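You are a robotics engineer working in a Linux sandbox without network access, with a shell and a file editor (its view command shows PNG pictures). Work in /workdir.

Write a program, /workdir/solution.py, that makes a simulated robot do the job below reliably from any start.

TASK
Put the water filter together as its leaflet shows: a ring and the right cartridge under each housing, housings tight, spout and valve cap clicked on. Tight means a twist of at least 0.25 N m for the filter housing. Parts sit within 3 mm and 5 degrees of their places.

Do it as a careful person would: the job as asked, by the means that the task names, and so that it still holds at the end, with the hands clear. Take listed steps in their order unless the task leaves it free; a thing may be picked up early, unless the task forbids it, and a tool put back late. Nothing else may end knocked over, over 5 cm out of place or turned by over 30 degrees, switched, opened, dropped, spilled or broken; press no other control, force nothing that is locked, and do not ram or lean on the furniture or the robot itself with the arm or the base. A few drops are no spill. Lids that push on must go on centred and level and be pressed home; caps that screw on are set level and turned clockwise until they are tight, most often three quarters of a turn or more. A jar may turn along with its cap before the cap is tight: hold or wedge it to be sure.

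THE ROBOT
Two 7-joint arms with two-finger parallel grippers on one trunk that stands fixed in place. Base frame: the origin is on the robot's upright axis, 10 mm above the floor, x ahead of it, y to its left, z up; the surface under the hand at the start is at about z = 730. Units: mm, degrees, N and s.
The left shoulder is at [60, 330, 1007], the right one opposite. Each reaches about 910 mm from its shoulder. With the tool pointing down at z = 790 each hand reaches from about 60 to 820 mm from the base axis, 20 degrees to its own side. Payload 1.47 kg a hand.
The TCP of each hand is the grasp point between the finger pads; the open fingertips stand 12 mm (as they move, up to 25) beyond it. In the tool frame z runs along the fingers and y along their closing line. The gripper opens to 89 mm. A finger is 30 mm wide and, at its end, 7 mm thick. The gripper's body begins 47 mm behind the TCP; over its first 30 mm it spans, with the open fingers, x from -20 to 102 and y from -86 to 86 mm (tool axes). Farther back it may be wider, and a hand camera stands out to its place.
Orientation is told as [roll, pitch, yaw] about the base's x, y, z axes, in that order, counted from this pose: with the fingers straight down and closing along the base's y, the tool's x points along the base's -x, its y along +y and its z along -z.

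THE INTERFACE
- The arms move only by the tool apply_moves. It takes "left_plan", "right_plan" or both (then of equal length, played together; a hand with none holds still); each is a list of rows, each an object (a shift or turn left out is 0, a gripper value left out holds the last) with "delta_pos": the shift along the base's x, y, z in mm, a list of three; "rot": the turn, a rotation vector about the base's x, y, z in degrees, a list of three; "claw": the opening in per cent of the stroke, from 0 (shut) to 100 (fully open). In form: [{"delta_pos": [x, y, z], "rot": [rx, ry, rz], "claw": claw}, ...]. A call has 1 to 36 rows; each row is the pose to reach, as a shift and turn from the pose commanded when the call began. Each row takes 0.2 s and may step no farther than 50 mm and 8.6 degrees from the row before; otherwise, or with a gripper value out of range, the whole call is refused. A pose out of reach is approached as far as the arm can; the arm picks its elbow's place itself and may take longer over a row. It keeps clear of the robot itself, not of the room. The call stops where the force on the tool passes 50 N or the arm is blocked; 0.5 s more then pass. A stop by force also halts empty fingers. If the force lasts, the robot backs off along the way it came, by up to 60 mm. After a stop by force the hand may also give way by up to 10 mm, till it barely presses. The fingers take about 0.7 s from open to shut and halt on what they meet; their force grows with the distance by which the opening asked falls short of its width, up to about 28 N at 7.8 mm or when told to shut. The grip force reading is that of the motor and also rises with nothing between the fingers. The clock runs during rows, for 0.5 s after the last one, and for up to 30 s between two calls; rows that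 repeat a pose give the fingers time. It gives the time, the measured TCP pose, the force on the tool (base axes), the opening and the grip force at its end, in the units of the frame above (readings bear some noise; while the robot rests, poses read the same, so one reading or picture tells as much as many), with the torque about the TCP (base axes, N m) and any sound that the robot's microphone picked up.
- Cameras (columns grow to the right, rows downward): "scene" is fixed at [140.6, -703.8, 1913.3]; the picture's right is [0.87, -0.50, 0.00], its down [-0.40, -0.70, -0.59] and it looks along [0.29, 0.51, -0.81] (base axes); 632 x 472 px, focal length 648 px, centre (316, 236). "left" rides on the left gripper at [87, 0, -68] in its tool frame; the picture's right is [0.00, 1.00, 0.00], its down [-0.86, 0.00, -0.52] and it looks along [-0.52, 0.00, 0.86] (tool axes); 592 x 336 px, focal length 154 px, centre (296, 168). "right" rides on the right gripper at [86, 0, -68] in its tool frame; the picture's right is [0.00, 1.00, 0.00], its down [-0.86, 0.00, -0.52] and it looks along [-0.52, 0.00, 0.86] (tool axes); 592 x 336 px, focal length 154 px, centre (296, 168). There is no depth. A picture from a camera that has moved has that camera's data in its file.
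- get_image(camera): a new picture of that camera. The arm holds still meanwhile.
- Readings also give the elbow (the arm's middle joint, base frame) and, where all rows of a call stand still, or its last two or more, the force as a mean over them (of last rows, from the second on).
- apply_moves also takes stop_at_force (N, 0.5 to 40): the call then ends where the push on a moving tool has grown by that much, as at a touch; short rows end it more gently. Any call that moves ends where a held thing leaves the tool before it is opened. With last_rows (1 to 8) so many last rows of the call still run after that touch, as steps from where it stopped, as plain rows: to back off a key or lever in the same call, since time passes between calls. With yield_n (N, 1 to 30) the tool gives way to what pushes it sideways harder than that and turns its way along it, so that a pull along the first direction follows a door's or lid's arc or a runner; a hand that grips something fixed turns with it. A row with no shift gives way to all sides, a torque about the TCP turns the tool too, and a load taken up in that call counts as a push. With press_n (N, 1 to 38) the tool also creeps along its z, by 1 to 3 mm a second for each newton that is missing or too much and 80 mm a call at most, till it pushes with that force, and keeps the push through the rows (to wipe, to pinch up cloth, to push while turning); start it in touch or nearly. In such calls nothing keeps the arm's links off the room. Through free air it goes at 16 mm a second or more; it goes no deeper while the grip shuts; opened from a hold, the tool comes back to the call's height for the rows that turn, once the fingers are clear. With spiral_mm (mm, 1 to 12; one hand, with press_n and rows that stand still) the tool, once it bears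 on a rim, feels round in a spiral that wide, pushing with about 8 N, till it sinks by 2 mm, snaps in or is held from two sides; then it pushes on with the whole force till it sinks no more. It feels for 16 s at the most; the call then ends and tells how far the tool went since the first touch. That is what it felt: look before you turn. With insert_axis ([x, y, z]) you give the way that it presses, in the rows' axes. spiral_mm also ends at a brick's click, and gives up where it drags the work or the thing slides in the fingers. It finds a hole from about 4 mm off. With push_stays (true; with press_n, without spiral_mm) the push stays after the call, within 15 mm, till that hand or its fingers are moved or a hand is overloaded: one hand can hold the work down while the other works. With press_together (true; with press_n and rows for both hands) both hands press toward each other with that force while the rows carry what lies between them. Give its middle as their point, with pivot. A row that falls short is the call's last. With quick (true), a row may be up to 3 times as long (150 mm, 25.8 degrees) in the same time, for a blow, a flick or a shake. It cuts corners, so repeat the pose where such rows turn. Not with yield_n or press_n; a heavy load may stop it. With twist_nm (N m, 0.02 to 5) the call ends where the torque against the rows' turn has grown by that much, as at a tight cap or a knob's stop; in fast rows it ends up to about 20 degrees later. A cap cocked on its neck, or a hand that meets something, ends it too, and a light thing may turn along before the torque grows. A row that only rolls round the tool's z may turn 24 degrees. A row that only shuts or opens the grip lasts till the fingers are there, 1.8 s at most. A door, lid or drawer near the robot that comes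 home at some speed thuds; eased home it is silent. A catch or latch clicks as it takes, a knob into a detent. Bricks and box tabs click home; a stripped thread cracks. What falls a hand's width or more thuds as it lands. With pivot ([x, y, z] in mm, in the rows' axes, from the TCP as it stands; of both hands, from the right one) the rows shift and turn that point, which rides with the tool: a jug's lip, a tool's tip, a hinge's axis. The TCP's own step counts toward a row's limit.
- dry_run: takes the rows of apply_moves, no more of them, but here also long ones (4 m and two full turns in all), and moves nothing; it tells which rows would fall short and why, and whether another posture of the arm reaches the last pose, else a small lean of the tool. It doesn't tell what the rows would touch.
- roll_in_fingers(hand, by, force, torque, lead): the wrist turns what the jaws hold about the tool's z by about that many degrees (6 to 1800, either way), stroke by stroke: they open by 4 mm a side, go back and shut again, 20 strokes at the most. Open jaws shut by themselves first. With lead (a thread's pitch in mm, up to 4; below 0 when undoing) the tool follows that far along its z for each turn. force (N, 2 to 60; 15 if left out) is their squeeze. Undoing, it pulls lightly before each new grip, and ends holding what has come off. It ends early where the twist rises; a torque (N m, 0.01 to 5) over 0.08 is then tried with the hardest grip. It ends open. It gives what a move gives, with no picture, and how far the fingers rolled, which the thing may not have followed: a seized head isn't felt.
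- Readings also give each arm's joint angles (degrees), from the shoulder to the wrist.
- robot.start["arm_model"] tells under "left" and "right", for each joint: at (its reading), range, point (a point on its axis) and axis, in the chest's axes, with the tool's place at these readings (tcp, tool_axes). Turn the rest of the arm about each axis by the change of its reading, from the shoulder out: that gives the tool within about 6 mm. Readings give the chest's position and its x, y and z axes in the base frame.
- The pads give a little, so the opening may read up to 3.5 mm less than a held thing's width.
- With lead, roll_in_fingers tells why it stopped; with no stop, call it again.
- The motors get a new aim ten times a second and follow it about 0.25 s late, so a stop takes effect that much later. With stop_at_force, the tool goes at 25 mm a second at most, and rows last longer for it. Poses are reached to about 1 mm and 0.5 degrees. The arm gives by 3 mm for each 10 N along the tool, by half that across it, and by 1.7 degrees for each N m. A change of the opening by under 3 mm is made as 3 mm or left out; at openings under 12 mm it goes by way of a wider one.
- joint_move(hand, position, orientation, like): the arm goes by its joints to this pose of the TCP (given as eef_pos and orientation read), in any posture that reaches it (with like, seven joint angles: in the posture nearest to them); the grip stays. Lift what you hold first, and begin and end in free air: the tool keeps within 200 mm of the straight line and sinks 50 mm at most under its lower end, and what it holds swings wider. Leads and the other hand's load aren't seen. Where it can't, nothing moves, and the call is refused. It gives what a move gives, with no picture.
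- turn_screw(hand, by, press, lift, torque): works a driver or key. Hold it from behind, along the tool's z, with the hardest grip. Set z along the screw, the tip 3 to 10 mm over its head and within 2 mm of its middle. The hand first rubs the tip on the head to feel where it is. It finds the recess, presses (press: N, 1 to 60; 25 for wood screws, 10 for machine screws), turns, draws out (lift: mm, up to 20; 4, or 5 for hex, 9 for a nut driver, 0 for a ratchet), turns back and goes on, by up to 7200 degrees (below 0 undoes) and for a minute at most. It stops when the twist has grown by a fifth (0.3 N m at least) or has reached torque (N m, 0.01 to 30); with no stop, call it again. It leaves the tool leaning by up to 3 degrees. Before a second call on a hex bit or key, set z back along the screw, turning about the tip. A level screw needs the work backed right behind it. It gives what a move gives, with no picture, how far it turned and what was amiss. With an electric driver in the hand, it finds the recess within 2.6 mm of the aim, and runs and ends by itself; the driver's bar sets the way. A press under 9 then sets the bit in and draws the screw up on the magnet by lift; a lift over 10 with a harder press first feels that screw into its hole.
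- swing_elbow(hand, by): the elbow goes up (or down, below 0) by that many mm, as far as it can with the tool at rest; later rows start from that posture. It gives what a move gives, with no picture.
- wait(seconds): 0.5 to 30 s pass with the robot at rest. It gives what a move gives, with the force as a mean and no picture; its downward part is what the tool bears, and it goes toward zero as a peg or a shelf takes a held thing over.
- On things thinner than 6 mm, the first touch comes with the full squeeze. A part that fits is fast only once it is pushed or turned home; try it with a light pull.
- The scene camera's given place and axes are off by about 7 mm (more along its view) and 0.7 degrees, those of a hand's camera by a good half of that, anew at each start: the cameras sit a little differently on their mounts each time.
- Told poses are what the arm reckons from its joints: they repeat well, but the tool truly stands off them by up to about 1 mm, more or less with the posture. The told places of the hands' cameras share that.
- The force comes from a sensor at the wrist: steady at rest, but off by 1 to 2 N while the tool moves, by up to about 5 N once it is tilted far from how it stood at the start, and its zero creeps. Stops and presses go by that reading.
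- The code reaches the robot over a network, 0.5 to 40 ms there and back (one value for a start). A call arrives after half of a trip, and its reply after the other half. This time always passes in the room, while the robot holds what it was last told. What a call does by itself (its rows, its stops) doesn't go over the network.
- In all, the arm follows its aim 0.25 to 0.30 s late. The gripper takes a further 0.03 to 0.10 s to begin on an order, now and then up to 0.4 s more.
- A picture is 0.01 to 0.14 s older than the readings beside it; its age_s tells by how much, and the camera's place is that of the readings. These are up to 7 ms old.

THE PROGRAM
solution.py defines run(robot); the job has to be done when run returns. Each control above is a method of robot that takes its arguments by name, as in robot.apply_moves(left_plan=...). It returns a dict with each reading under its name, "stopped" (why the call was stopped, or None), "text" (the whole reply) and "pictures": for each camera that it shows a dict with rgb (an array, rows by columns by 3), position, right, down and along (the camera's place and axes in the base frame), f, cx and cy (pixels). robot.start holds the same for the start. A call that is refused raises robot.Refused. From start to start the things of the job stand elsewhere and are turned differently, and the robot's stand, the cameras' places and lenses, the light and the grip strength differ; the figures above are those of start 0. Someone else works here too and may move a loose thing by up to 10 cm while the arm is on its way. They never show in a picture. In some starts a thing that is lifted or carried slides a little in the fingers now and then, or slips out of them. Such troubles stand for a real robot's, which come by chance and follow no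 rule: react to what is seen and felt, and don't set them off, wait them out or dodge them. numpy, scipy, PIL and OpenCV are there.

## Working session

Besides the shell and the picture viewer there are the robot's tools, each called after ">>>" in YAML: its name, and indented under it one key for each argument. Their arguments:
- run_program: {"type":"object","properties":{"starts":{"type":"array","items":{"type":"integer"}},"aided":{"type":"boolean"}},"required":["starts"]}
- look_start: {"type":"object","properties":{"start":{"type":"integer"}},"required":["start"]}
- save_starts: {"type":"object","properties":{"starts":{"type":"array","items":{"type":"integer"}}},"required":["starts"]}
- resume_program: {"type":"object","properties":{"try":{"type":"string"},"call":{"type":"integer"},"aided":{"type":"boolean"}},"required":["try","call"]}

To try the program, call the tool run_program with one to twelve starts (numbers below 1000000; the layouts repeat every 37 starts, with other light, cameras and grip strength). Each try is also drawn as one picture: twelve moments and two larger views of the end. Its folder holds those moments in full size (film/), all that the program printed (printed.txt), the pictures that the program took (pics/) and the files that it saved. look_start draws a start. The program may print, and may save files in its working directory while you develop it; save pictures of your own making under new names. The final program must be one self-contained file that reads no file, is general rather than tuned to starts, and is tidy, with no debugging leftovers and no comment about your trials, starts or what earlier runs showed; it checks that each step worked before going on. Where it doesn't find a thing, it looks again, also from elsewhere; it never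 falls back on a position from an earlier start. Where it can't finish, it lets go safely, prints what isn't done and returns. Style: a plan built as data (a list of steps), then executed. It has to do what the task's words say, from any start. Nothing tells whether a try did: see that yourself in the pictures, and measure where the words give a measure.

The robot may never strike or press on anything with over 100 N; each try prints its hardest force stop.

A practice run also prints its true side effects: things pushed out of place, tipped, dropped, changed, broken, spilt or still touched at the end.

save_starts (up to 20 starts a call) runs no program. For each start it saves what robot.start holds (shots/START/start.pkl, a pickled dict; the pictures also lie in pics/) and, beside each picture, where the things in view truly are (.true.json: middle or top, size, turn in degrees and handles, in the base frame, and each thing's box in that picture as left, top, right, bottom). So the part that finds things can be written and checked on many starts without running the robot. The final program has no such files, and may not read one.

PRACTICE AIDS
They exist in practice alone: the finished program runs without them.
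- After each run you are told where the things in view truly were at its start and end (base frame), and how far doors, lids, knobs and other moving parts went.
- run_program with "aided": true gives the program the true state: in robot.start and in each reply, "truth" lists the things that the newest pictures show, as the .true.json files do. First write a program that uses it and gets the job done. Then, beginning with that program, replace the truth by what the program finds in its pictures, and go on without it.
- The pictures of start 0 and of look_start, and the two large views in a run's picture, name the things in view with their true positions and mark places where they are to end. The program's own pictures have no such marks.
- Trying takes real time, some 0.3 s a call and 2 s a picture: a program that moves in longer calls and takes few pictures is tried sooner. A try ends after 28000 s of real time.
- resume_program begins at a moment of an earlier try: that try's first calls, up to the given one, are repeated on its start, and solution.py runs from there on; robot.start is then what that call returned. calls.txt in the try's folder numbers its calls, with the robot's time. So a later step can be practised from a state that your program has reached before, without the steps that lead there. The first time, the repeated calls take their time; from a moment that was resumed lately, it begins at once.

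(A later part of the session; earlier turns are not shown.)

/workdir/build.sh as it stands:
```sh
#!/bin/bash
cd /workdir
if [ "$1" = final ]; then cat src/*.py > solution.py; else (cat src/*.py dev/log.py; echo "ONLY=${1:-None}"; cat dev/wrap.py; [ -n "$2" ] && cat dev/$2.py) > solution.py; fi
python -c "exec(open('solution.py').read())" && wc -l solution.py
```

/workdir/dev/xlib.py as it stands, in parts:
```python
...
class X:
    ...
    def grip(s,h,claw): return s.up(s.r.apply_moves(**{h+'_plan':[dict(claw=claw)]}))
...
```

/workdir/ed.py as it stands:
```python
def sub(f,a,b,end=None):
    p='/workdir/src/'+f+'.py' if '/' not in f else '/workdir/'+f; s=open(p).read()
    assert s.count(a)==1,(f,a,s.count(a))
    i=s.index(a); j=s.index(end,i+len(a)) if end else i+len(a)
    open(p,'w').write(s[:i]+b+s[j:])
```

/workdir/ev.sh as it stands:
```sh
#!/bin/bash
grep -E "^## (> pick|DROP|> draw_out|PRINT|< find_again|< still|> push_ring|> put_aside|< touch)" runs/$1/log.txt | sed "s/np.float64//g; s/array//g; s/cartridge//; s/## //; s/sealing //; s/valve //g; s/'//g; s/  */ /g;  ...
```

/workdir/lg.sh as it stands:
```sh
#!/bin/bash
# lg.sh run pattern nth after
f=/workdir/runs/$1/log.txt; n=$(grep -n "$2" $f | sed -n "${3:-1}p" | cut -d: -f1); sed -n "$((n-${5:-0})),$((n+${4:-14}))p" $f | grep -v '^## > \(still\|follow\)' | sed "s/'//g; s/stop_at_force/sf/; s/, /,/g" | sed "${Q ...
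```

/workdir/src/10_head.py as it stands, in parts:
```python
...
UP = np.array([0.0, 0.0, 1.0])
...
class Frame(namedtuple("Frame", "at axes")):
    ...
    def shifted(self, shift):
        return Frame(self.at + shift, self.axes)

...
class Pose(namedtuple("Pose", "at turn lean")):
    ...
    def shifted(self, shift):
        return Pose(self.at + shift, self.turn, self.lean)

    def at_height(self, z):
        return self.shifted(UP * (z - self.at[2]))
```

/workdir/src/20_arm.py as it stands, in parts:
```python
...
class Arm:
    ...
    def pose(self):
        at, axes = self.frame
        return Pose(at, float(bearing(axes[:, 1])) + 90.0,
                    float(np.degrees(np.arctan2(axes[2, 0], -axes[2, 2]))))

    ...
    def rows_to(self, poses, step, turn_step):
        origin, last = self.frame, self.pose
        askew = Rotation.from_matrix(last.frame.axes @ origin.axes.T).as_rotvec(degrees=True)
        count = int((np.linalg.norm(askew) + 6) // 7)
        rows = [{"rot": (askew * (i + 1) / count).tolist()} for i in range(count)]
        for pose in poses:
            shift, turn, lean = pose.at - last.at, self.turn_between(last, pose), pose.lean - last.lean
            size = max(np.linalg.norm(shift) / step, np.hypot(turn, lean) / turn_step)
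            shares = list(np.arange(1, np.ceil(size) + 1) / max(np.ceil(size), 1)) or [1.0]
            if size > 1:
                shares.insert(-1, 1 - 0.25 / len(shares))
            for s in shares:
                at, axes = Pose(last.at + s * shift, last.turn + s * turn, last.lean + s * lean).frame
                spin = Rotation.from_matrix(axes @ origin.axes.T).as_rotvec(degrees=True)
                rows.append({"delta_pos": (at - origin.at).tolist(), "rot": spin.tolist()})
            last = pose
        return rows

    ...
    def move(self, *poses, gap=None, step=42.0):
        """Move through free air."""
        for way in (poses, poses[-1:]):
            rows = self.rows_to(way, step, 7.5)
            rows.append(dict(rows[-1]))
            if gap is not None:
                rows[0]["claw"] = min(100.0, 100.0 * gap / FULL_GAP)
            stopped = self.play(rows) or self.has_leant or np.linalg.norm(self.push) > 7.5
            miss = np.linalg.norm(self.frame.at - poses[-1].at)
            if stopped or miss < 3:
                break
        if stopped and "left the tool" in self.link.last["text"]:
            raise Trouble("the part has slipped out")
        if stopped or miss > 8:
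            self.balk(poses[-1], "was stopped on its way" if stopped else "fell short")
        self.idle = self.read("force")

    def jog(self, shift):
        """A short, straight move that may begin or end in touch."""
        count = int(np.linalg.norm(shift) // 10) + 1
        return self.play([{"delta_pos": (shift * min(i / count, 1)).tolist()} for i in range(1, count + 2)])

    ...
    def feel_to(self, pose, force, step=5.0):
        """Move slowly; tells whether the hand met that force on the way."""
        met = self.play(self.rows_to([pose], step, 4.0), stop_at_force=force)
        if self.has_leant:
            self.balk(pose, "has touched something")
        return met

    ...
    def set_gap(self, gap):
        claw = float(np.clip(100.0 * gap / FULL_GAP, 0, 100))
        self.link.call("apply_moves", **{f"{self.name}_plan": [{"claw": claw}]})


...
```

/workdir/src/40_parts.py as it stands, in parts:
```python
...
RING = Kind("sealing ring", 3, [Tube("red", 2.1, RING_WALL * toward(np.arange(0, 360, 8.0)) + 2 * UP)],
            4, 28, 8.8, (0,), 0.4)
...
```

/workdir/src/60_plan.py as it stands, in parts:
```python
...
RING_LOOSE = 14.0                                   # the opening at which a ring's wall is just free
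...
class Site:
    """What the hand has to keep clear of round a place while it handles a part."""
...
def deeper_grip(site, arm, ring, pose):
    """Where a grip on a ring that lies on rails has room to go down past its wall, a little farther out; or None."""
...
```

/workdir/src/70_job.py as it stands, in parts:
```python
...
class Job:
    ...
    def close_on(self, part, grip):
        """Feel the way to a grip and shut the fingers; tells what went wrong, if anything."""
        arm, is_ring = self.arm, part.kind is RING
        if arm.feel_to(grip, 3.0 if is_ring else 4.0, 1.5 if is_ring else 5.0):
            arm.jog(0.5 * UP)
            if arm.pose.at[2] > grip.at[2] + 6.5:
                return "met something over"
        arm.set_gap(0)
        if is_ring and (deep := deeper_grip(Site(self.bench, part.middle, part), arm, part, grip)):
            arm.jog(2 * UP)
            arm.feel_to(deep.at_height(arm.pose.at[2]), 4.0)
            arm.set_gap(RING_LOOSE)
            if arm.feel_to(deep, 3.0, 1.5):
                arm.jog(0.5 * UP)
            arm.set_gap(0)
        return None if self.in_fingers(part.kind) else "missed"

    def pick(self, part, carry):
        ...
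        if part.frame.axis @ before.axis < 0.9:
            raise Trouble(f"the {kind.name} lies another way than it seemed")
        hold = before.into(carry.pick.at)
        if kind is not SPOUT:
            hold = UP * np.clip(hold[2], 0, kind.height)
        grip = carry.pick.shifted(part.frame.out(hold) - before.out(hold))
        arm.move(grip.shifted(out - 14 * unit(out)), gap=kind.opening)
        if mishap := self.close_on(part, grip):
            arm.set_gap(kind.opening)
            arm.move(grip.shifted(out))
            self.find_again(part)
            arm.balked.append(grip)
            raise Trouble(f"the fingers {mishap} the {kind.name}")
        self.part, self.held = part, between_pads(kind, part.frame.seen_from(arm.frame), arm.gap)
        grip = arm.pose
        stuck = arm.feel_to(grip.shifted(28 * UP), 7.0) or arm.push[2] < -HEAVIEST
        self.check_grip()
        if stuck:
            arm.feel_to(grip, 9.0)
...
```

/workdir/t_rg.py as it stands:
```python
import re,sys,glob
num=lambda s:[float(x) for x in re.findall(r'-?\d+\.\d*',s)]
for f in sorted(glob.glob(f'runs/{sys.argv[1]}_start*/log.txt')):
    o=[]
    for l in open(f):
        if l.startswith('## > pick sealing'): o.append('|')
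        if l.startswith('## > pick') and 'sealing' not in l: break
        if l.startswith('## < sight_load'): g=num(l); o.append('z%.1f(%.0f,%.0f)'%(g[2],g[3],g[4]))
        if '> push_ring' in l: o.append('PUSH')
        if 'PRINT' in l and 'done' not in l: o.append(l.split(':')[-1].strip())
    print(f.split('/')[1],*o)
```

>>> run_program:
  starts: [104,89,132,134,137,141,112,100]
  aided: true

```text
start 104: the program ran to its end; ended at 197 s after 112 calls; force stops 0; side effects: none; picture: runs/036_start104/film.png
truly, at the start (base frame, mm): filter base middle [530.0, -57.0, 776.0], turned -33.0 degrees; cotton cartridge middle [572.0, 244.0, 802.0], turned -90.0 degrees; carbon cartridge middle [643.0, 251.0, 802.0], turned 140.0 degrees; ceramic cartridge middle [477.0, 224.0, 802.0], turned 146.0 degrees; sealing ring middle [513.0, -300.0, 766.0], turned -93.0 degrees; sealing ring middle [603.0, -304.0, 766.0], turned -93.0 degrees; sealing ring middle [692.0, -309.0, 766.0], turned -93.0 degrees; filter housing middle [457.0, 327.0, 783.0], turned 106.0 degrees; filter housing middle [571.0, 329.0, 804.0], turned -90.0 degrees; filter housing middle [661.0, 330.0, 804.0], turned -90.0 degrees; swan-neck spout middle [651.0, -392.0, 833.0], turned 177.0 degrees; valve cap middle [421.0, -393.0, 757.0], turned -44.0 degrees; cartridge board middle [571.0, 289.0, 752.0], turned -90.0 degrees; seal board middle [600.0, -344.0, 762.0], turned -93.0 degrees
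truly, at the end (base frame, mm): filter base middle [530.0, -58.0, 776.0], turned -33.0 degrees; cotton cartridge middle [572.0, 244.0, 802.0], turned -90.0 degrees; carbon cartridge middle [643.0, 251.0, 802.0], turned 140.0 degrees; ceramic cartridge middle [477.0, 224.0, 802.0], turned 146.0 degrees; sealing ring middle [573.0, -85.0, 782.0], turned -80.0 degrees; sealing ring middle [431.0, 7.0, 782.0], turned -45.0 degrees; sealing ring middle [502.0, -40.0, 782.0], turned -55.0 degrees; filter housing middle [457.0, 327.0, 783.0], turned 106.0 degrees; filter housing middle [571.0, 329.0, 804.0], turned -90.0 degrees; filter housing middle [661.0, 330.0, 804.0], turned -90.0 degrees; swan-neck spout middle [651.0, -392.0, 833.0], turned 177.0 degrees; valve cap middle [421.0, -393.0, 757.0], turned -44.0 degrees; seal board middle [601.0, -344.0, 762.0], turned -93.0 degrees; cartridge board middle [571.0, 289.0, 752.0], turned -90.0 degrees; peg middle [666.0, 594.0, 789.0], turned -88.0 degrees; thumb nut middle [677.0, 540.0, 763.0], turned -88.0 degrees

start 89: the program ran to its end; ended at 201 s after 113 calls; force stops 0; side effects: none; picture: runs/036_start89/film.png
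truly, at the start (base frame, mm): filter base middle [527.0, 8.0, 763.0], turned -46.0 degrees; cotton cartridge middle [551.0, 251.0, 789.0], turned 61.0 degrees; carbon cartridge middle [616.0, 202.0, 789.0], turned 154.0 degrees; ceramic cartridge middle [421.0, 241.0, 789.0], turned 39.0 degrees; sealing ring middle [456.0, -304.0, 753.0], turned -101.0 degrees; sealing ring middle [545.0, -321.0, 753.0], turned -101.0 degrees; sealing ring middle [633.0, -338.0, 753.0], turned -101.0 degrees; filter housing middle [465.0, 328.0, 791.0], turned -99.0 degrees; filter housing middle [554.0, 315.0, 791.0], turned -99.0 degrees; filter housing middle [643.0, 302.0, 791.0], turned -99.0 degrees; swan-neck spout middle [580.0, -415.0, 821.0], turned 169.0 degrees; valve cap middle [421.0, -413.0, 753.0], turned 107.0 degrees; cartridge board middle [548.0, 275.0, 739.0], turned -99.0 degrees; seal board middle [537.0, -360.0, 749.0], turned -101.0 degrees
truly, at the end (base frame, mm): filter base middle [527.0, 8.0, 763.0], turned -46.0 degrees; cotton cartridge middle [551.0, 251.0, 789.0], turned 61.0 degrees; carbon cartridge middle [616.0, 202.0, 789.0], turned 154.0 degrees; ceramic cartridge middle [421.0, 241.0, 789.0], turned 39.0 degrees; sealing ring middle [563.0, -29.0, 769.0], turned -52.0 degrees; sealing ring middle [445.0, 94.0, 769.0], turned 18.0 degrees; sealing ring middle [503.0, 33.0, 769.0], turned -68.0 degrees; filter housing middle [465.0, 328.0, 791.0], turned -99.0 degrees; filter housing middle [554.0, 315.0, 791.0], turned -99.0 degrees; filter housing middle [643.0, 302.0, 791.0], turned -99.0 degrees; swan-neck spout middle [580.0, -415.0, 821.0], turned 169.0 degrees; valve cap middle [421.0, -413.0, 753.0], turned 107.0 degrees;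 seal board middle [537.0, -360.0, 749.0], turned -101.0 degrees; cartridge board middle [548.0, 275.0, 739.0], turned -99.0 degrees

start 132: the program ran to its end; ended at 191 s after 107 calls; force stops 0; side effects: none; picture: runs/036_start132/film.png
truly, at the start (base frame, mm): filter base middle [481.0, -139.0, 760.0], turned 51.0 degrees; cotton cartridge middle [553.0, 98.0, 786.0], turned -101.0 degrees; carbon cartridge middle [641.0, 81.0, 786.0], turned -101.0 degrees; ceramic cartridge middle [460.0, 92.0, 786.0], turned -33.0 degrees; sealing ring middle [370.0, -381.0, 750.0], turned -101.0 degrees; sealing ring middle [458.0, -398.0, 750.0], turned -101.0 degrees; sealing ring middle [547.0, -415.0, 750.0], turned -101.0 degrees; filter housing middle [480.0, 199.0, 788.0], turned -101.0 degrees; filter housing middle [569.0, 182.0, 788.0], turned -101.0 degrees; filter housing middle [657.0, 165.0, 788.0], turned -101.0 degrees; swan-neck spout middle [494.0, -491.0, 818.0], turned 169.0 degrees; valve cap middle [311.0, -446.0, 750.0], turned 114.0 degrees; seal board middle [451.0, -437.0, 746.0], turned -101.0 degrees; cartridge board middle [561.0, 142.0, 736.0], turned -101.0 degrees; filter leaflet middle [824.0, -224.0, 865.0], turned -98.0 degrees
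truly, at the end (base frame, mm): filter base middle [481.0, -139.0, 760.0], turned 51.0 degrees; cotton cartridge middle [553.0, 98.0, 786.0], turned -101.0 degrees; carbon cartridge middle [641.0, 81.0, 786.0], turned -101.0 degrees; ceramic cartridge middle [460.0, 92.0, 786.0], turned -33.0 degrees; sealing ring middle [514.0, -100.0, 766.0], turned -56.0 degrees; sealing ring middle [460.0, -166.0, 766.0], turned -34.0 degrees; sealing ring middle [405.0, -231.0, 766.0], turned -100.0 degrees; filter housing middle [480.0, 199.0, 788.0], turned -101.0 degrees; filter housing middle [569.0, 182.0, 788.0], turned -101.0 degrees; filter housing middle [657.0, 165.0, 788.0], turned -101.0 degrees; swan-neck spout middle [494.0, -491.0, 818.0], turned 169.0 degrees; valve cap middle [311.0, -446.0, 750.0], turned 114.0 degrees; seal board middle [451.0, -437.0, 746.0], turned -101.0 degrees

start 134: the program ran to its end; ended at 197 s after 113 calls; force stops 0; side effects: none; picture: runs/036_start134/film.png
truly, at the start (base frame, mm): filter base middle [542.0, -206.0, 769.0], turned -161.0 degrees; cotton cartridge middle [627.0, 29.0, 795.0], turned -103.0 degrees; carbon cartridge middle [714.0, 8.0, 795.0], turned -103.0 degrees; ceramic cartridge middle [462.0, 144.0, 787.0], turned -46.0 degrees; sealing ring middle [404.0, -442.0, 759.0], turned -109.0 degrees; sealing ring middle [489.0, -472.0, 759.0], turned -109.0 degrees; sealing ring middle [574.0, -501.0, 759.0], turned -109.0 degrees; filter housing middle [558.0, 132.0, 797.0], turned -103.0 degrees; filter housing middle [646.0, 112.0, 797.0], turned -103.0 degrees; filter housing middle [734.0, 91.0, 797.0], turned -103.0 degrees; swan-neck spout middle [511.0, -569.0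, 827.0], turned 161.0 degrees; valve cap middle [371.0, -495.0, 759.0], turned -87.0 degrees; seal board middle [476.0, -509.0, 755.0], turned -109.0 degrees
truly, at the end (base frame, mm): filter base middle [542.0, -206.0, 769.0], turned -161.0 degrees; cotton cartridge middle [627.0, 29.0, 795.0], turned -103.0 degrees; carbon cartridge middle [714.0, 8.0, 795.0], turned -103.0 degrees; ceramic cartridge middle [462.0, 144.0, 787.0], turned -46.0 degrees; sealing ring middle [493.0, -222.0, 775.0], turned -97.0 degrees; sealing ring middle [655.0, -169.0, 775.0], turned -54.0 degrees; sealing ring middle [575.0, -195.0, 775.0], turned -63.0 degrees; filter housing middle [558.0, 132.0, 797.0], turned -103.0 degrees; filter housing middle [646.0, 112.0, 797.0], turned -103.0 degrees; filter housing middle [734.0, 91.0, 797.0], turned -103.0 degrees; swan-neck spout middle [511.0, -569.0, 827.0], turned 161.0 degrees; valve cap middle [371.0, -496.0, 759.0], turned -87.0 degrees; seal board middle [476.0, -509.0, 755.0], turned -109.0 degrees

start 137: the program ran to its end; ended at 202 s after 113 calls; force stops 0; side effects: none; picture: runs/036_start137/film.png
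truly, at the start (base frame, mm): filter base middle [466.0, 139.0, 759.0], turned -29.0 degrees; cotton cartridge middle [447.0, 352.0, 785.0], turned -83.0 degrees; carbon cartridge middle [536.0, 364.0, 785.0], turned -83.0 degrees; ceramic cartridge middle [343.0, 334.0, 785.0], turned 42.0 degrees; sealing ring middle [413.0, -161.0, 749.0], turned -83.0 degrees; sealing ring middle [502.0, -150.0, 749.0], turned -83.0 degrees; sealing ring middle [592.0, -139.0, 749.0], turned -83.0 degrees; filter housing middle [347.0, 426.0, 787.0], turned -83.0 degrees; filter housing middle [436.0, 437.0, 787.0], turned -83.0 degrees; filter housing middle [526.0, 448.0, 787.0], turned -83.0 degrees; swan-neck spout middle [565.0, -228.0, 817.0], turned -173.0 degrees; valve cap middle [429.0, -308.0, 741.0], turned -81.0 degrees; cartridge board middle [441.0, 397.0, 735.0], turned -83.0 degrees; thumb nut middle [520.0, 664.0, 747.0], turned -83.0 degrees; slotted hanger middle [644.0, 597.0, 755.0], turned 7.0 degrees; peg middle [503.0, 716.0, 772.0], turned -83.0 degrees
truly, at the end (base frame, mm): filter base middle [466.0, 139.0, 759.0], turned -29.0 degrees; cotton cartridge middle [447.0, 352.0, 785.0], turned -83.0 degrees; carbon cartridge middle [536.0, 364.0, 785.0], turned -83.0 degrees; ceramic cartridge middle [343.0, 334.0, 785.0], turned 42.0 degrees; sealing ring middle [437.0, 156.0, 765.0], turned -95.0 degrees; sealing ring middle [361.0, 197.0, 765.0], turned 173.0 degrees; sealing ring middle [510.0, 114.0, 765.0], turned -114.0 degrees; filter housing middle [347.0, 426.0, 787.0], turned -83.0 degrees; filter housing middle [436.0, 437.0, 787.0], turned -83.0 degrees; filter housing middle [526.0, 448.0, 787.0], turned -83.0 degrees; swan-neck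 spout middle [565.0, -227.0, 817.0], turned -173.0 degrees; valve cap middle [429.0, -308.0, 741.0], turned -81.0 degrees; cartridge board middle [441.0, 397.0, 735.0], turned -83.0 degrees; seal board middle [507.0, -189.0, 745.0], turned -83.0 degrees; slotted hanger middle [644.0, 597.0, 755.0], turned 7.0 degrees

start 141: the program ran to its end; ended at 195 s after 113 calls; force stops 0; side effects: none; picture: runs/036_start141/film.png
truly, at the start (base frame, mm): filter base middle [530.0, -58.0, 777.0], turned -33.0 degrees; cotton cartridge middle [572.0, 244.0, 803.0], turned -90.0 degrees; carbon cartridge middle [644.0, 250.0, 803.0], turned 140.0 degrees; ceramic cartridge middle [477.0, 224.0, 803.0], turned 146.0 degrees; sealing ring middle [513.0, -300.0, 767.0], turned -93.0 degrees; sealing ring middle [602.0, -305.0, 767.0], turned -93.0 degrees; sealing ring middle [692.0, -309.0, 767.0], turned -93.0 degrees; filter housing middle [457.0, 327.0, 785.0], turned 106.0 degrees; filter housing middle [571.0, 329.0, 805.0], turned -90.0 degrees; filter housing middle [661.0, 329.0, 805.0], turned -90.0 degrees; swan-neck spout middle [651.0, -392.0, 835.0], turned 177.0 degrees; valve cap middle [420.0, -393.0, 759.0], turned -44.0 degrees; cartridge board middle [571.0, 289.0, 753.0], turned -90.0 degrees
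truly, at the end (base frame, mm): filter base middle [530.0, -58.0, 777.0], turned -33.0 degrees; cotton cartridge middle [572.0, 244.0, 803.0], turned -90.0 degrees; carbon cartridge middle [644.0, 250.0, 803.0], turned 140.0 degrees; ceramic cartridge middle [477.0, 224.0, 803.0], turned 146.0 degrees; sealing ring middle [431.0, 8.0, 783.0], turned -50.0 degrees; sealing ring middle [503.0, -39.0, 783.0], turned -53.0 degrees; sealing ring middle [572.0, -85.0, 783.0], turned -81.0 degrees; filter housing middle [457.0, 327.0, 785.0], turned 106.0 degrees; filter housing middle [571.0, 329.0, 805.0], turned -90.0 degrees; filter housing middle [661.0, 329.0, 805.0], turned -90.0 degrees; swan-neck spout middle [651.0, -392.0, 835.0], turned 177.0 degrees; valve cap middle [420.0, -393.0, 759.0], turned -44.0 degrees; seal board middle [600.0, -345.0, 763.0], turned -93.0 degrees; cartridge board middle [571.0, 289.0, 753.0], turned -90.0 degrees

start 112: the program ran to its end; ended at 332 s after 182 calls; force stops 1, the hardest at 119 N; side effects: none; picture: runs/036_start112/film.png
truly, at the start (base frame, mm): filter base middle [564.0, 41.0, 773.0], turned -97.0 degrees; cotton cartridge middle [546.0, 292.0, 799.0], turned -86.0 degrees; carbon cartridge middle [636.0, 298.0, 799.0], turned -86.0 degrees; ceramic cartridge middle [361.0, 379.0, 791.0], turned 36.0 degrees; sealing ring middle [499.0, -234.0, 763.0], turned -100.0 degrees; sealing ring middle [588.0, -250.0, 763.0], turned -100.0 degrees; sealing ring middle [676.0, -266.0, 763.0], turned -100.0 degrees; filter housing middle [450.0, 370.0, 801.0], turned -86.0 degrees; filter housing middle [540.0, 376.0, 801.0], turned -86.0 degrees; filter housing middle [630.0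, 383.0, 801.0], turned -86.0 degrees; swan-neck spout middle [625.0, -343.0, 831.0], turned 170.0 degrees; valve cap middle [494.0, -296.0, 763.0], turned 73.0 degrees; seal board middle [581.0, -290.0, 759.0], turned -100.0 degrees; cartridge board middle [543.0, 337.0, 749.0], turned -86.0 degrees
truly, at the end (base frame, mm): filter base middle [564.0, 41.0, 773.0], turned -97.0 degrees; cotton cartridge middle [546.0, 292.0, 799.0], turned -86.0 degrees; carbon cartridge middle [636.0, 298.0, 799.0], turned -86.0 degrees; ceramic cartridge middle [361.0, 379.0, 791.0], turned 36.0 degrees; sealing ring middle [578.0, 159.0, 779.0], turned 175.0 degrees; sealing ring middle [558.0, -9.0, 779.0], turned -92.0 degrees; sealing ring middle [568.0, 75.0, 779.0], turned -52.0 degrees; filter housing middle [450.0, 370.0, 801.0], turned -86.0 degrees; filter housing middle [540.0, 376.0, 801.0], turned -86.0 degrees; filter housing middle [630.0, 383.0, 801.0], turned -86.0 degrees; swan-neck spout middle [626.0, -354.0, 831.0], turned 172.0 degrees; valve cap middle [494.0, -308.0, 763.0], turned 75.0 degrees; cartridge board middle [543.0, 337.0, 749.0], turned -86.0 degrees; seal board middle [581.0, -301.0, 759.0], turned -99.0 degrees
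ring on collar 2: the fingers missed the sealing ring
ring on collar 3: the part has slipped out
ring on collar 3: the left arm was stopped on its way

start 100: the program ran to its end; ended at 202 s after 112 calls; force stops 0; side effects: none; picture: runs/036_start100/film.png
truly, at the start (base frame, mm): filter base middle [466.0, 139.0, 774.0], turned -29.0 degrees; cotton cartridge middle [447.0, 352.0, 800.0], turned -83.0 degrees; carbon cartridge middle [536.0, 364.0, 800.0], turned -83.0 degrees; ceramic cartridge middle [343.0, 334.0, 800.0], turned 42.0 degrees; sealing ring middle [413.0, -161.0, 764.0], turned -83.0 degrees; sealing ring middle [502.0, -150.0, 764.0], turned -83.0 degrees; sealing ring middle [592.0, -139.0, 764.0], turned -83.0 degrees; filter housing middle [347.0, 426.0, 802.0], turned -83.0 degrees; filter housing middle [436.0, 437.0, 802.0], turned -83.0 degrees; filter housing middle [526.0, 448.0, 802.0], turned -83.0 degrees; swan-neck spout middle [565.0, -228.0, 831.0], turned -173.0 degrees; valve cap middle [429.0, -308.0, 755.0], turned -81.0 degrees; cartridge board middle [441.0, 397.0, 750.0], turned -83.0 degrees; thumb nut middle [520.0, 664.0, 761.0], turned -83.0 degrees; peg middle [503.0, 716.0, 787.0], turned -83.0 degrees; slotted hanger middle [644.0, 597.0, 770.0], turned 7.0 degrees
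truly, at the end (base frame, mm): filter base middle [466.0, 139.0, 774.0], turned -29.0 degrees; cotton cartridge middle [447.0, 352.0, 800.0], turned -83.0 degrees; carbon cartridge middle [536.0, 364.0, 800.0], turned -83.0 degrees; ceramic cartridge middle [343.0, 334.0, 800.0], turned 42.0 degrees; sealing ring middle [361.0, 196.0, 780.0], turned -129.0 degrees; sealing ring middle [436.0, 155.0, 780.0], turned -93.0 degrees; sealing ring middle [511.0, 114.0, 780.0], turned -112.0 degrees; filter housing middle [347.0, 426.0, 802.0], turned -83.0 degrees; filter housing middle [436.0, 437.0, 802.0], turned -83.0 degrees; filter housing middle [526.0, 448.0, 802.0], turned -83.0 degrees; swan-neck spout middle [565.0, -228.0, 831.0], turned -173.0 degrees; valve cap middle [429.0, -308.0, 755.0], turned -81.0 degrees; cartridge board middle [441.0, 397.0, 750.0], turned -83.0 degrees; thumb nut middle [520.0, 664.0, 761.0], turned -83.0 degrees; peg middle [503.0, 716.0, 787.0], turned -83.0 degrees; seal board middle [507.0, -189.0, 760.0], turned -83.0 degrees
```

```bash
cd /workdir && python t_rg.py 036; W=170 ./ev.sh 036_start112;  W=135 ./lg.sh 036_start112 'fingers missed' 1 0 22; W=230 ./lg.sh 036_start112 'was stopped on' 1 3 10
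```

```text
036_start100 | z14.8(-0,-3) | z19.2(-0,0) | z18.9(-0,0)
036_start104 | z15.5(0,-0) | z23.2(-0,-1) | z19.1(0,0)
036_start112 | z18.8(-0,-1) | the fingers missed the sealing ring | z19.7(-1,-0) | the part has slipped out the left arm was stopped on its way | z35.1(46,23) | z25.3(-0,1)
036_start132 | z18.5(-1,-2) | z25.3(-0,-1) | z18.9(1,-0)
036_start134 | z18.4(-1,-1) | z18.5(0,-1) | z19.3(0,-0)
036_start137 | z19.2(0,0) | z24.9(-0,0) | z16.0(-0,-1)
036_start141 | z18.6(-0,1) | z19.5(0,0) | z18.4(-0,-0)
036_start89 | z17.7(-0,-1) | z19.5(-0,-1) | z18.9(0,-0)
> pick ring [ 499 -234 762] ease 11.7 left lean 0/0 roll 51/-73 goal [578 159 794]
< still (True, 0.97, ERR [ 0.4 -0.1 0.3] tilt 0.0/0)
!! ring on collar 1
> pick ring [ 588 -250 762] ease 11.9 right lean 0/0 roll -11/4 goal [567 74.3 794]
< still (True, 0.97, ERR [ 0.2 -0.5 -0.1] tilt 0.0/0)
< find (([ 578, -260, 762]), 1.00, ERR [ 0.2 -0.3 -0.5] tilt 0.0/0)
!! the fingers missed the ring
> pick ring [ 674 -274 762] ease 10.6 right lean 0/-0 roll -7/4 goal [567 74.3 794]
< still (True, 0.97, ERR [-0.1 0.5 0.6] tilt 0.0/0)
!! ring on collar 2
> pick ring [ 578 -260 762] ease 10.4 right lean 0/0 roll -10/-5 goal [557 -9.2 794]
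< still (True, 0.97, ERR [ 0.5 -0.1 -0.4] tilt 0.0/0)
!! the part has slipped out
> draw_out (([ 576, -141, 766]), Pose(at=([ 572, -159, 779]), turn=(-6.981951840576926), lean=15), ([ -2.9, -23.8, -0. ]))
< still (True, 0.97, ERR [-0.7 -1. -1.1] tilt 46.6/48)
!! the left arm was stopped on its way
> pick ring [ 575 -142 766] ease 1.7 right lean 28/64 roll -94/-125 goal [ 680 -130 769]
< still (True, 0.89, ERR [-0.4 -0.9 -1.1] tilt 46.6/48)
< find (([ 687, -122, 746]), 1.00, ERR [ 0.2 0.2 -0.3] tilt 0.0/0)
> pick ring [ 687 -122 746] ease 12.8 right lean 0/-0 roll -16/-1 goal [557 -9.3 794]
< still (True, 0.97, ERR [ 0.3 0.1 -0.3] tilt 0.0/0)
!! ring on collar 3
64 t121 joint l 0  -> [370.4,440.2,1037.1] [-0.1,25.2,-180.0] F[-0.2,0.3,-0.5] Tz-0.02 g88.8/0.1 
65 t125 r 18  -> [587.5,-226.6,809.4] [-0.1,0.1,-179.9] F[-0.1,0.3,0.2] Tz0.0 g45.2/0.1 
66 pic right #18
## < still_there (True,0.97,ERR [ 0.2 -0.5 -0.1] tilt 0.0/0)
67 t126 r 2  -> [588.8,-227.4,795.7] [0.0,-0.1,-179.9] F[-0.4,0.2,-0.3] Tz0.0 g20.4/0.1 
68 t128 r 9 {sf: 3.0} -> [588.1,-228.0,786.4] [0.0,0.0,-179.9] F[-0.3,0.2,0.8] Tz-0.01 g20.4/0.1 ["STOP 9 (right hand): force
69 t129 r 2  -> [588.2,-227.9,786.4] [0.0,0.0,-179.9] F[-0.3,-0.1,0.4] Tz0.0 g20.4/0.1 
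70 t130 r 1  -> [588.3,-227.8,787.4] [0.0,0.0,179.8] F[-0.6,-0.2,2.3] Tz-0.02 g9.2/27.6 
71 t131 r 2  -> [588.0,-227.9,789.3] [0.1,0.0,179.7] F[-1.2,0.0,2.3] Tz-0.06 g8.4/28.2 
72 t132 r 3 {sf: 4.0} -> [588.0,-218.4,788.9] [0.0,-0.1,179.8] F[-0.3,0.4,0.3] Tz0.0 g0.0/20.7 [STOP 3 (right hand): the held thing lef
73 t133 r 1  -> [587.8,-217.7,789.6] [-0.1,-0.1,179.8] F[-0.6,1.2,1.4] Tz-0.03 g13.6/0.1 
74 t135 r 8 {sf: 3.0} -> [588.0,-218.6,779.0] [0.0,-0.1,179.8] F[-0.3,0.7,1.2] Tz-0.02 g14.0/0.0 
75 t136 r 1  -> [588.0,-218.6,779.1] [0.0,-0.1,179.8] F[-0.1,0.1,0.4] Tz-0.01 g0.0/22.7 
76 t137 r 1  -> [588.0,-218.6,779.2] [0.0,-0.1,179.8] F[-0.1,0.5,1.0] Tz-0.02 g20.0/0.1 
77 t138 r 2  -> [588.6,-227.8,810.1] [0.0,0.0,-179.7] F[-0.3,0.1,-0.1] Tz-0.01 g20.0/0.1 
## > find_again 
78 t141 r 11  -> [588.1,-250.1,884.6] [0.0,0.1,138.5] F[0.0,0.3,0.3] Tz-0.01 g88.4/0.1 
79 pic right #19
80 t145 r 18  -> [588.1,-250.0,884.1] [0.3,0.0,-121.6] F[-0.1,0.0,0.5] Tz-0.01 g88.4/0.1 
81 pic right #20
## < find_again (([ 578.2,-260.3, 762.5]),1.00,ERR [ 0.2 -0.3 -0.5] tilt 0.0/0)
## PRINT ring on collar 2: the fingers missed the sealing ring
132 pic left #31
## > take_stock 
## < take_stock [(cera,[361.0,379.0,791.0],0),(carb,[636.0,298.0,799.0],0),(cott,[546.0,292.0,799.0],0),(hous,[450.0,371.0,801.0],0),(hous,[630.0,383.0,801.0],0),(hous,[541.0,377.0,801.0],0),(seal,[576.0,-141.0,766.0],48),(valv,[4
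## > draw_out (([ 576.3,-141.1, 766.4]),Pose(at=([ 572.4,-159.5, 779.1]),turn=np.float64(-6.981951840576926),lean=15),([ -2.9,-23.8, -0. ]))
133 t246 l 27  -> [572.5,-159.6,828.3] [0.2,14.7,173.2] F[-0.1,0.1,-0.1] Tz0.0 g59.6/0.0 
134 t248 swing l 0 {by: 49.62400840578039} -> [573.7,-159.2,829.1] [0.2,14.8,173.3] F[0.2,0.1,-0.5] Tz-0.02 g59.6/0.0 
135 pic left #32
## < still_there (True,0.97,ERR [-0.7 -1.  -1.1] tilt 46.6/48)
136 t249 l 2  -> [569.7,-160.9,806.3] [-0.2,14.5,173.1] F[-0.4,-0.6,-0.2] Tz0.01 g39.2/0.1 [STOP 2 (left hand): the force on the tool passed its limit at 119 N (the readings are from after the stop); the commanded pose is now the 
## PRINT ring on collar 3: the left arm was stopped on its way
137 t250 l 5  -> [559.8,-159.0,843.7] [-0.4,14.3,173.1] F[0.0,0.1,-0.3] Tz-0.02 g39.2/0.0 
138 t252 l 7  -> [554.4,-153.3,1077.0] [-0.2,14.4,173.2] F[0.0,0.1,-0.3] Tz-0.02 g39.2/0.1 
139 t255 joint l 0  -> [369.9,439.5,1037.2] [-0.1,25.0,179.7] F[0.2,0.0,-0.2] Tz-0.02 g39.2/0.1 
```

```bash
cd /workdir && sed -n 1,17p src/20_arm.py; cat > e1.py <<'EOF'
from ed import sub
sub('20_arm', '''            size = max(np.linalg.norm(shift) / step, np.hypot(turn, lean) / turn_step)
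''', '''            size = max(np.linalg.norm(shift) / step, -shift[2] / MAX_DESCENT, np.hypot(turn, lean) / turn_step)
''')
sub('20_arm', '''        """Move through free air."""
''', '''        """Move through free air; fingers that are to open do so on the way, but they narrow beforehand."""
        if gap is not None and gap < self.gap - 3:
            self.set_gap(gap)
''')
sub('70_job', '''        arm, is_ring = self.arm, part.kind is RING
        if arm.feel_to(grip, 3.0 if is_ring else 4.0, 1.5 if is_ring else 5.0):
''', '''        arm, is_ring = self.arm, part.kind is RING
        deep = is_ring and deeper_grip(Site(self.bench, part.middle, part), arm, part, grip)
        if arm.feel_to(grip.at_height((deep or grip).at[2]), 3.0 if is_ring else 4.0, 1.5 if is_ring else 5.0):
''')
sub('70_job', '''        arm.set_gap(0)
        if is_ring and (deep := deeper_grip(Site(self.bench, part.middle, part), arm, part, grip)):
            arm.jog(2 * UP)
            arm.feel_to(deep.at_height(arm.pose.at[2]), 4.0)
            arm.set_gap(RING_LOOSE)
            if arm.feel_to(deep, 3.0, 1.5):
                arm.jog(0.5 * UP)
            arm.set_gap(0)
''', '''        if deep:
            arm.feel_to(deep.at_height(arm.pose.at[2]), 4.0)
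            arm.set_gap(RING_LOOSE)
            if arm.feel_to(deep, 3.0, 1.5):
                arm.jog(0.5 * UP)
        arm.set_gap(0)
''')
sub('70_job', '''            arm.set_gap(kind.opening)
            arm.move(grip.shifted(out))
''', '''            arm.set_gap(RING_LOOSE if kind is RING else kind.opening)
            arm.move(arm.pose.shifted(out))
''')
EOF
python e1.py; grep -n "^MAX_ROWS\|MAX_ROWS =" src/*.py
```

```text
# ---------------------------------------------------------------- the arms

FULL_GAP = 88.8
LOOK_DOWN = 31.0            # the lean at which a hand's camera looks straight down
UPPER_ARM, FOREARM, WRIST_OFFSET, TOOL_LENGTH = 297.6, 351.1, 76.0, 247.0
FOREARM_CRANK = 12.75       # the angle between the forearm's axis and the line from elbow to wrist
MAX_ROWS = 36

# The arm's bearing, the wrist's room outward and inward, the wrist's two angles, and the forearm's two ends.
Posture = namedtuple("Posture", "heading far near bend roll wrist elbow")


def tip_length(gap):
    """How far the fingertips stand beyond the TCP: they swing on 55 mm links."""
    return np.sqrt(55.0 ** 2 - (gap / 2 - 8.9) ** 2) - 30.0


src/20_arm.py:7:MAX_ROWS = 36
```

```bash
cd /workdir && cat > e1.py <<'EOF'
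from ed import sub
sub('70_job', "arm.set_gap(RING_LOOSE if kind is RING else kind.opening)", "arm.set_gap(kind.opening)")
sub('20_arm', "MAX_ROWS = 36\n", "MAX_ROWS = 36\nMAX_DESCENT = 18.0          # the most that a row goes down, so that an unforeseen touch is no blow\n")
EOF
python e1.py; ./build.sh "[0,1,2]"
```

```text
2212 solution.py
```

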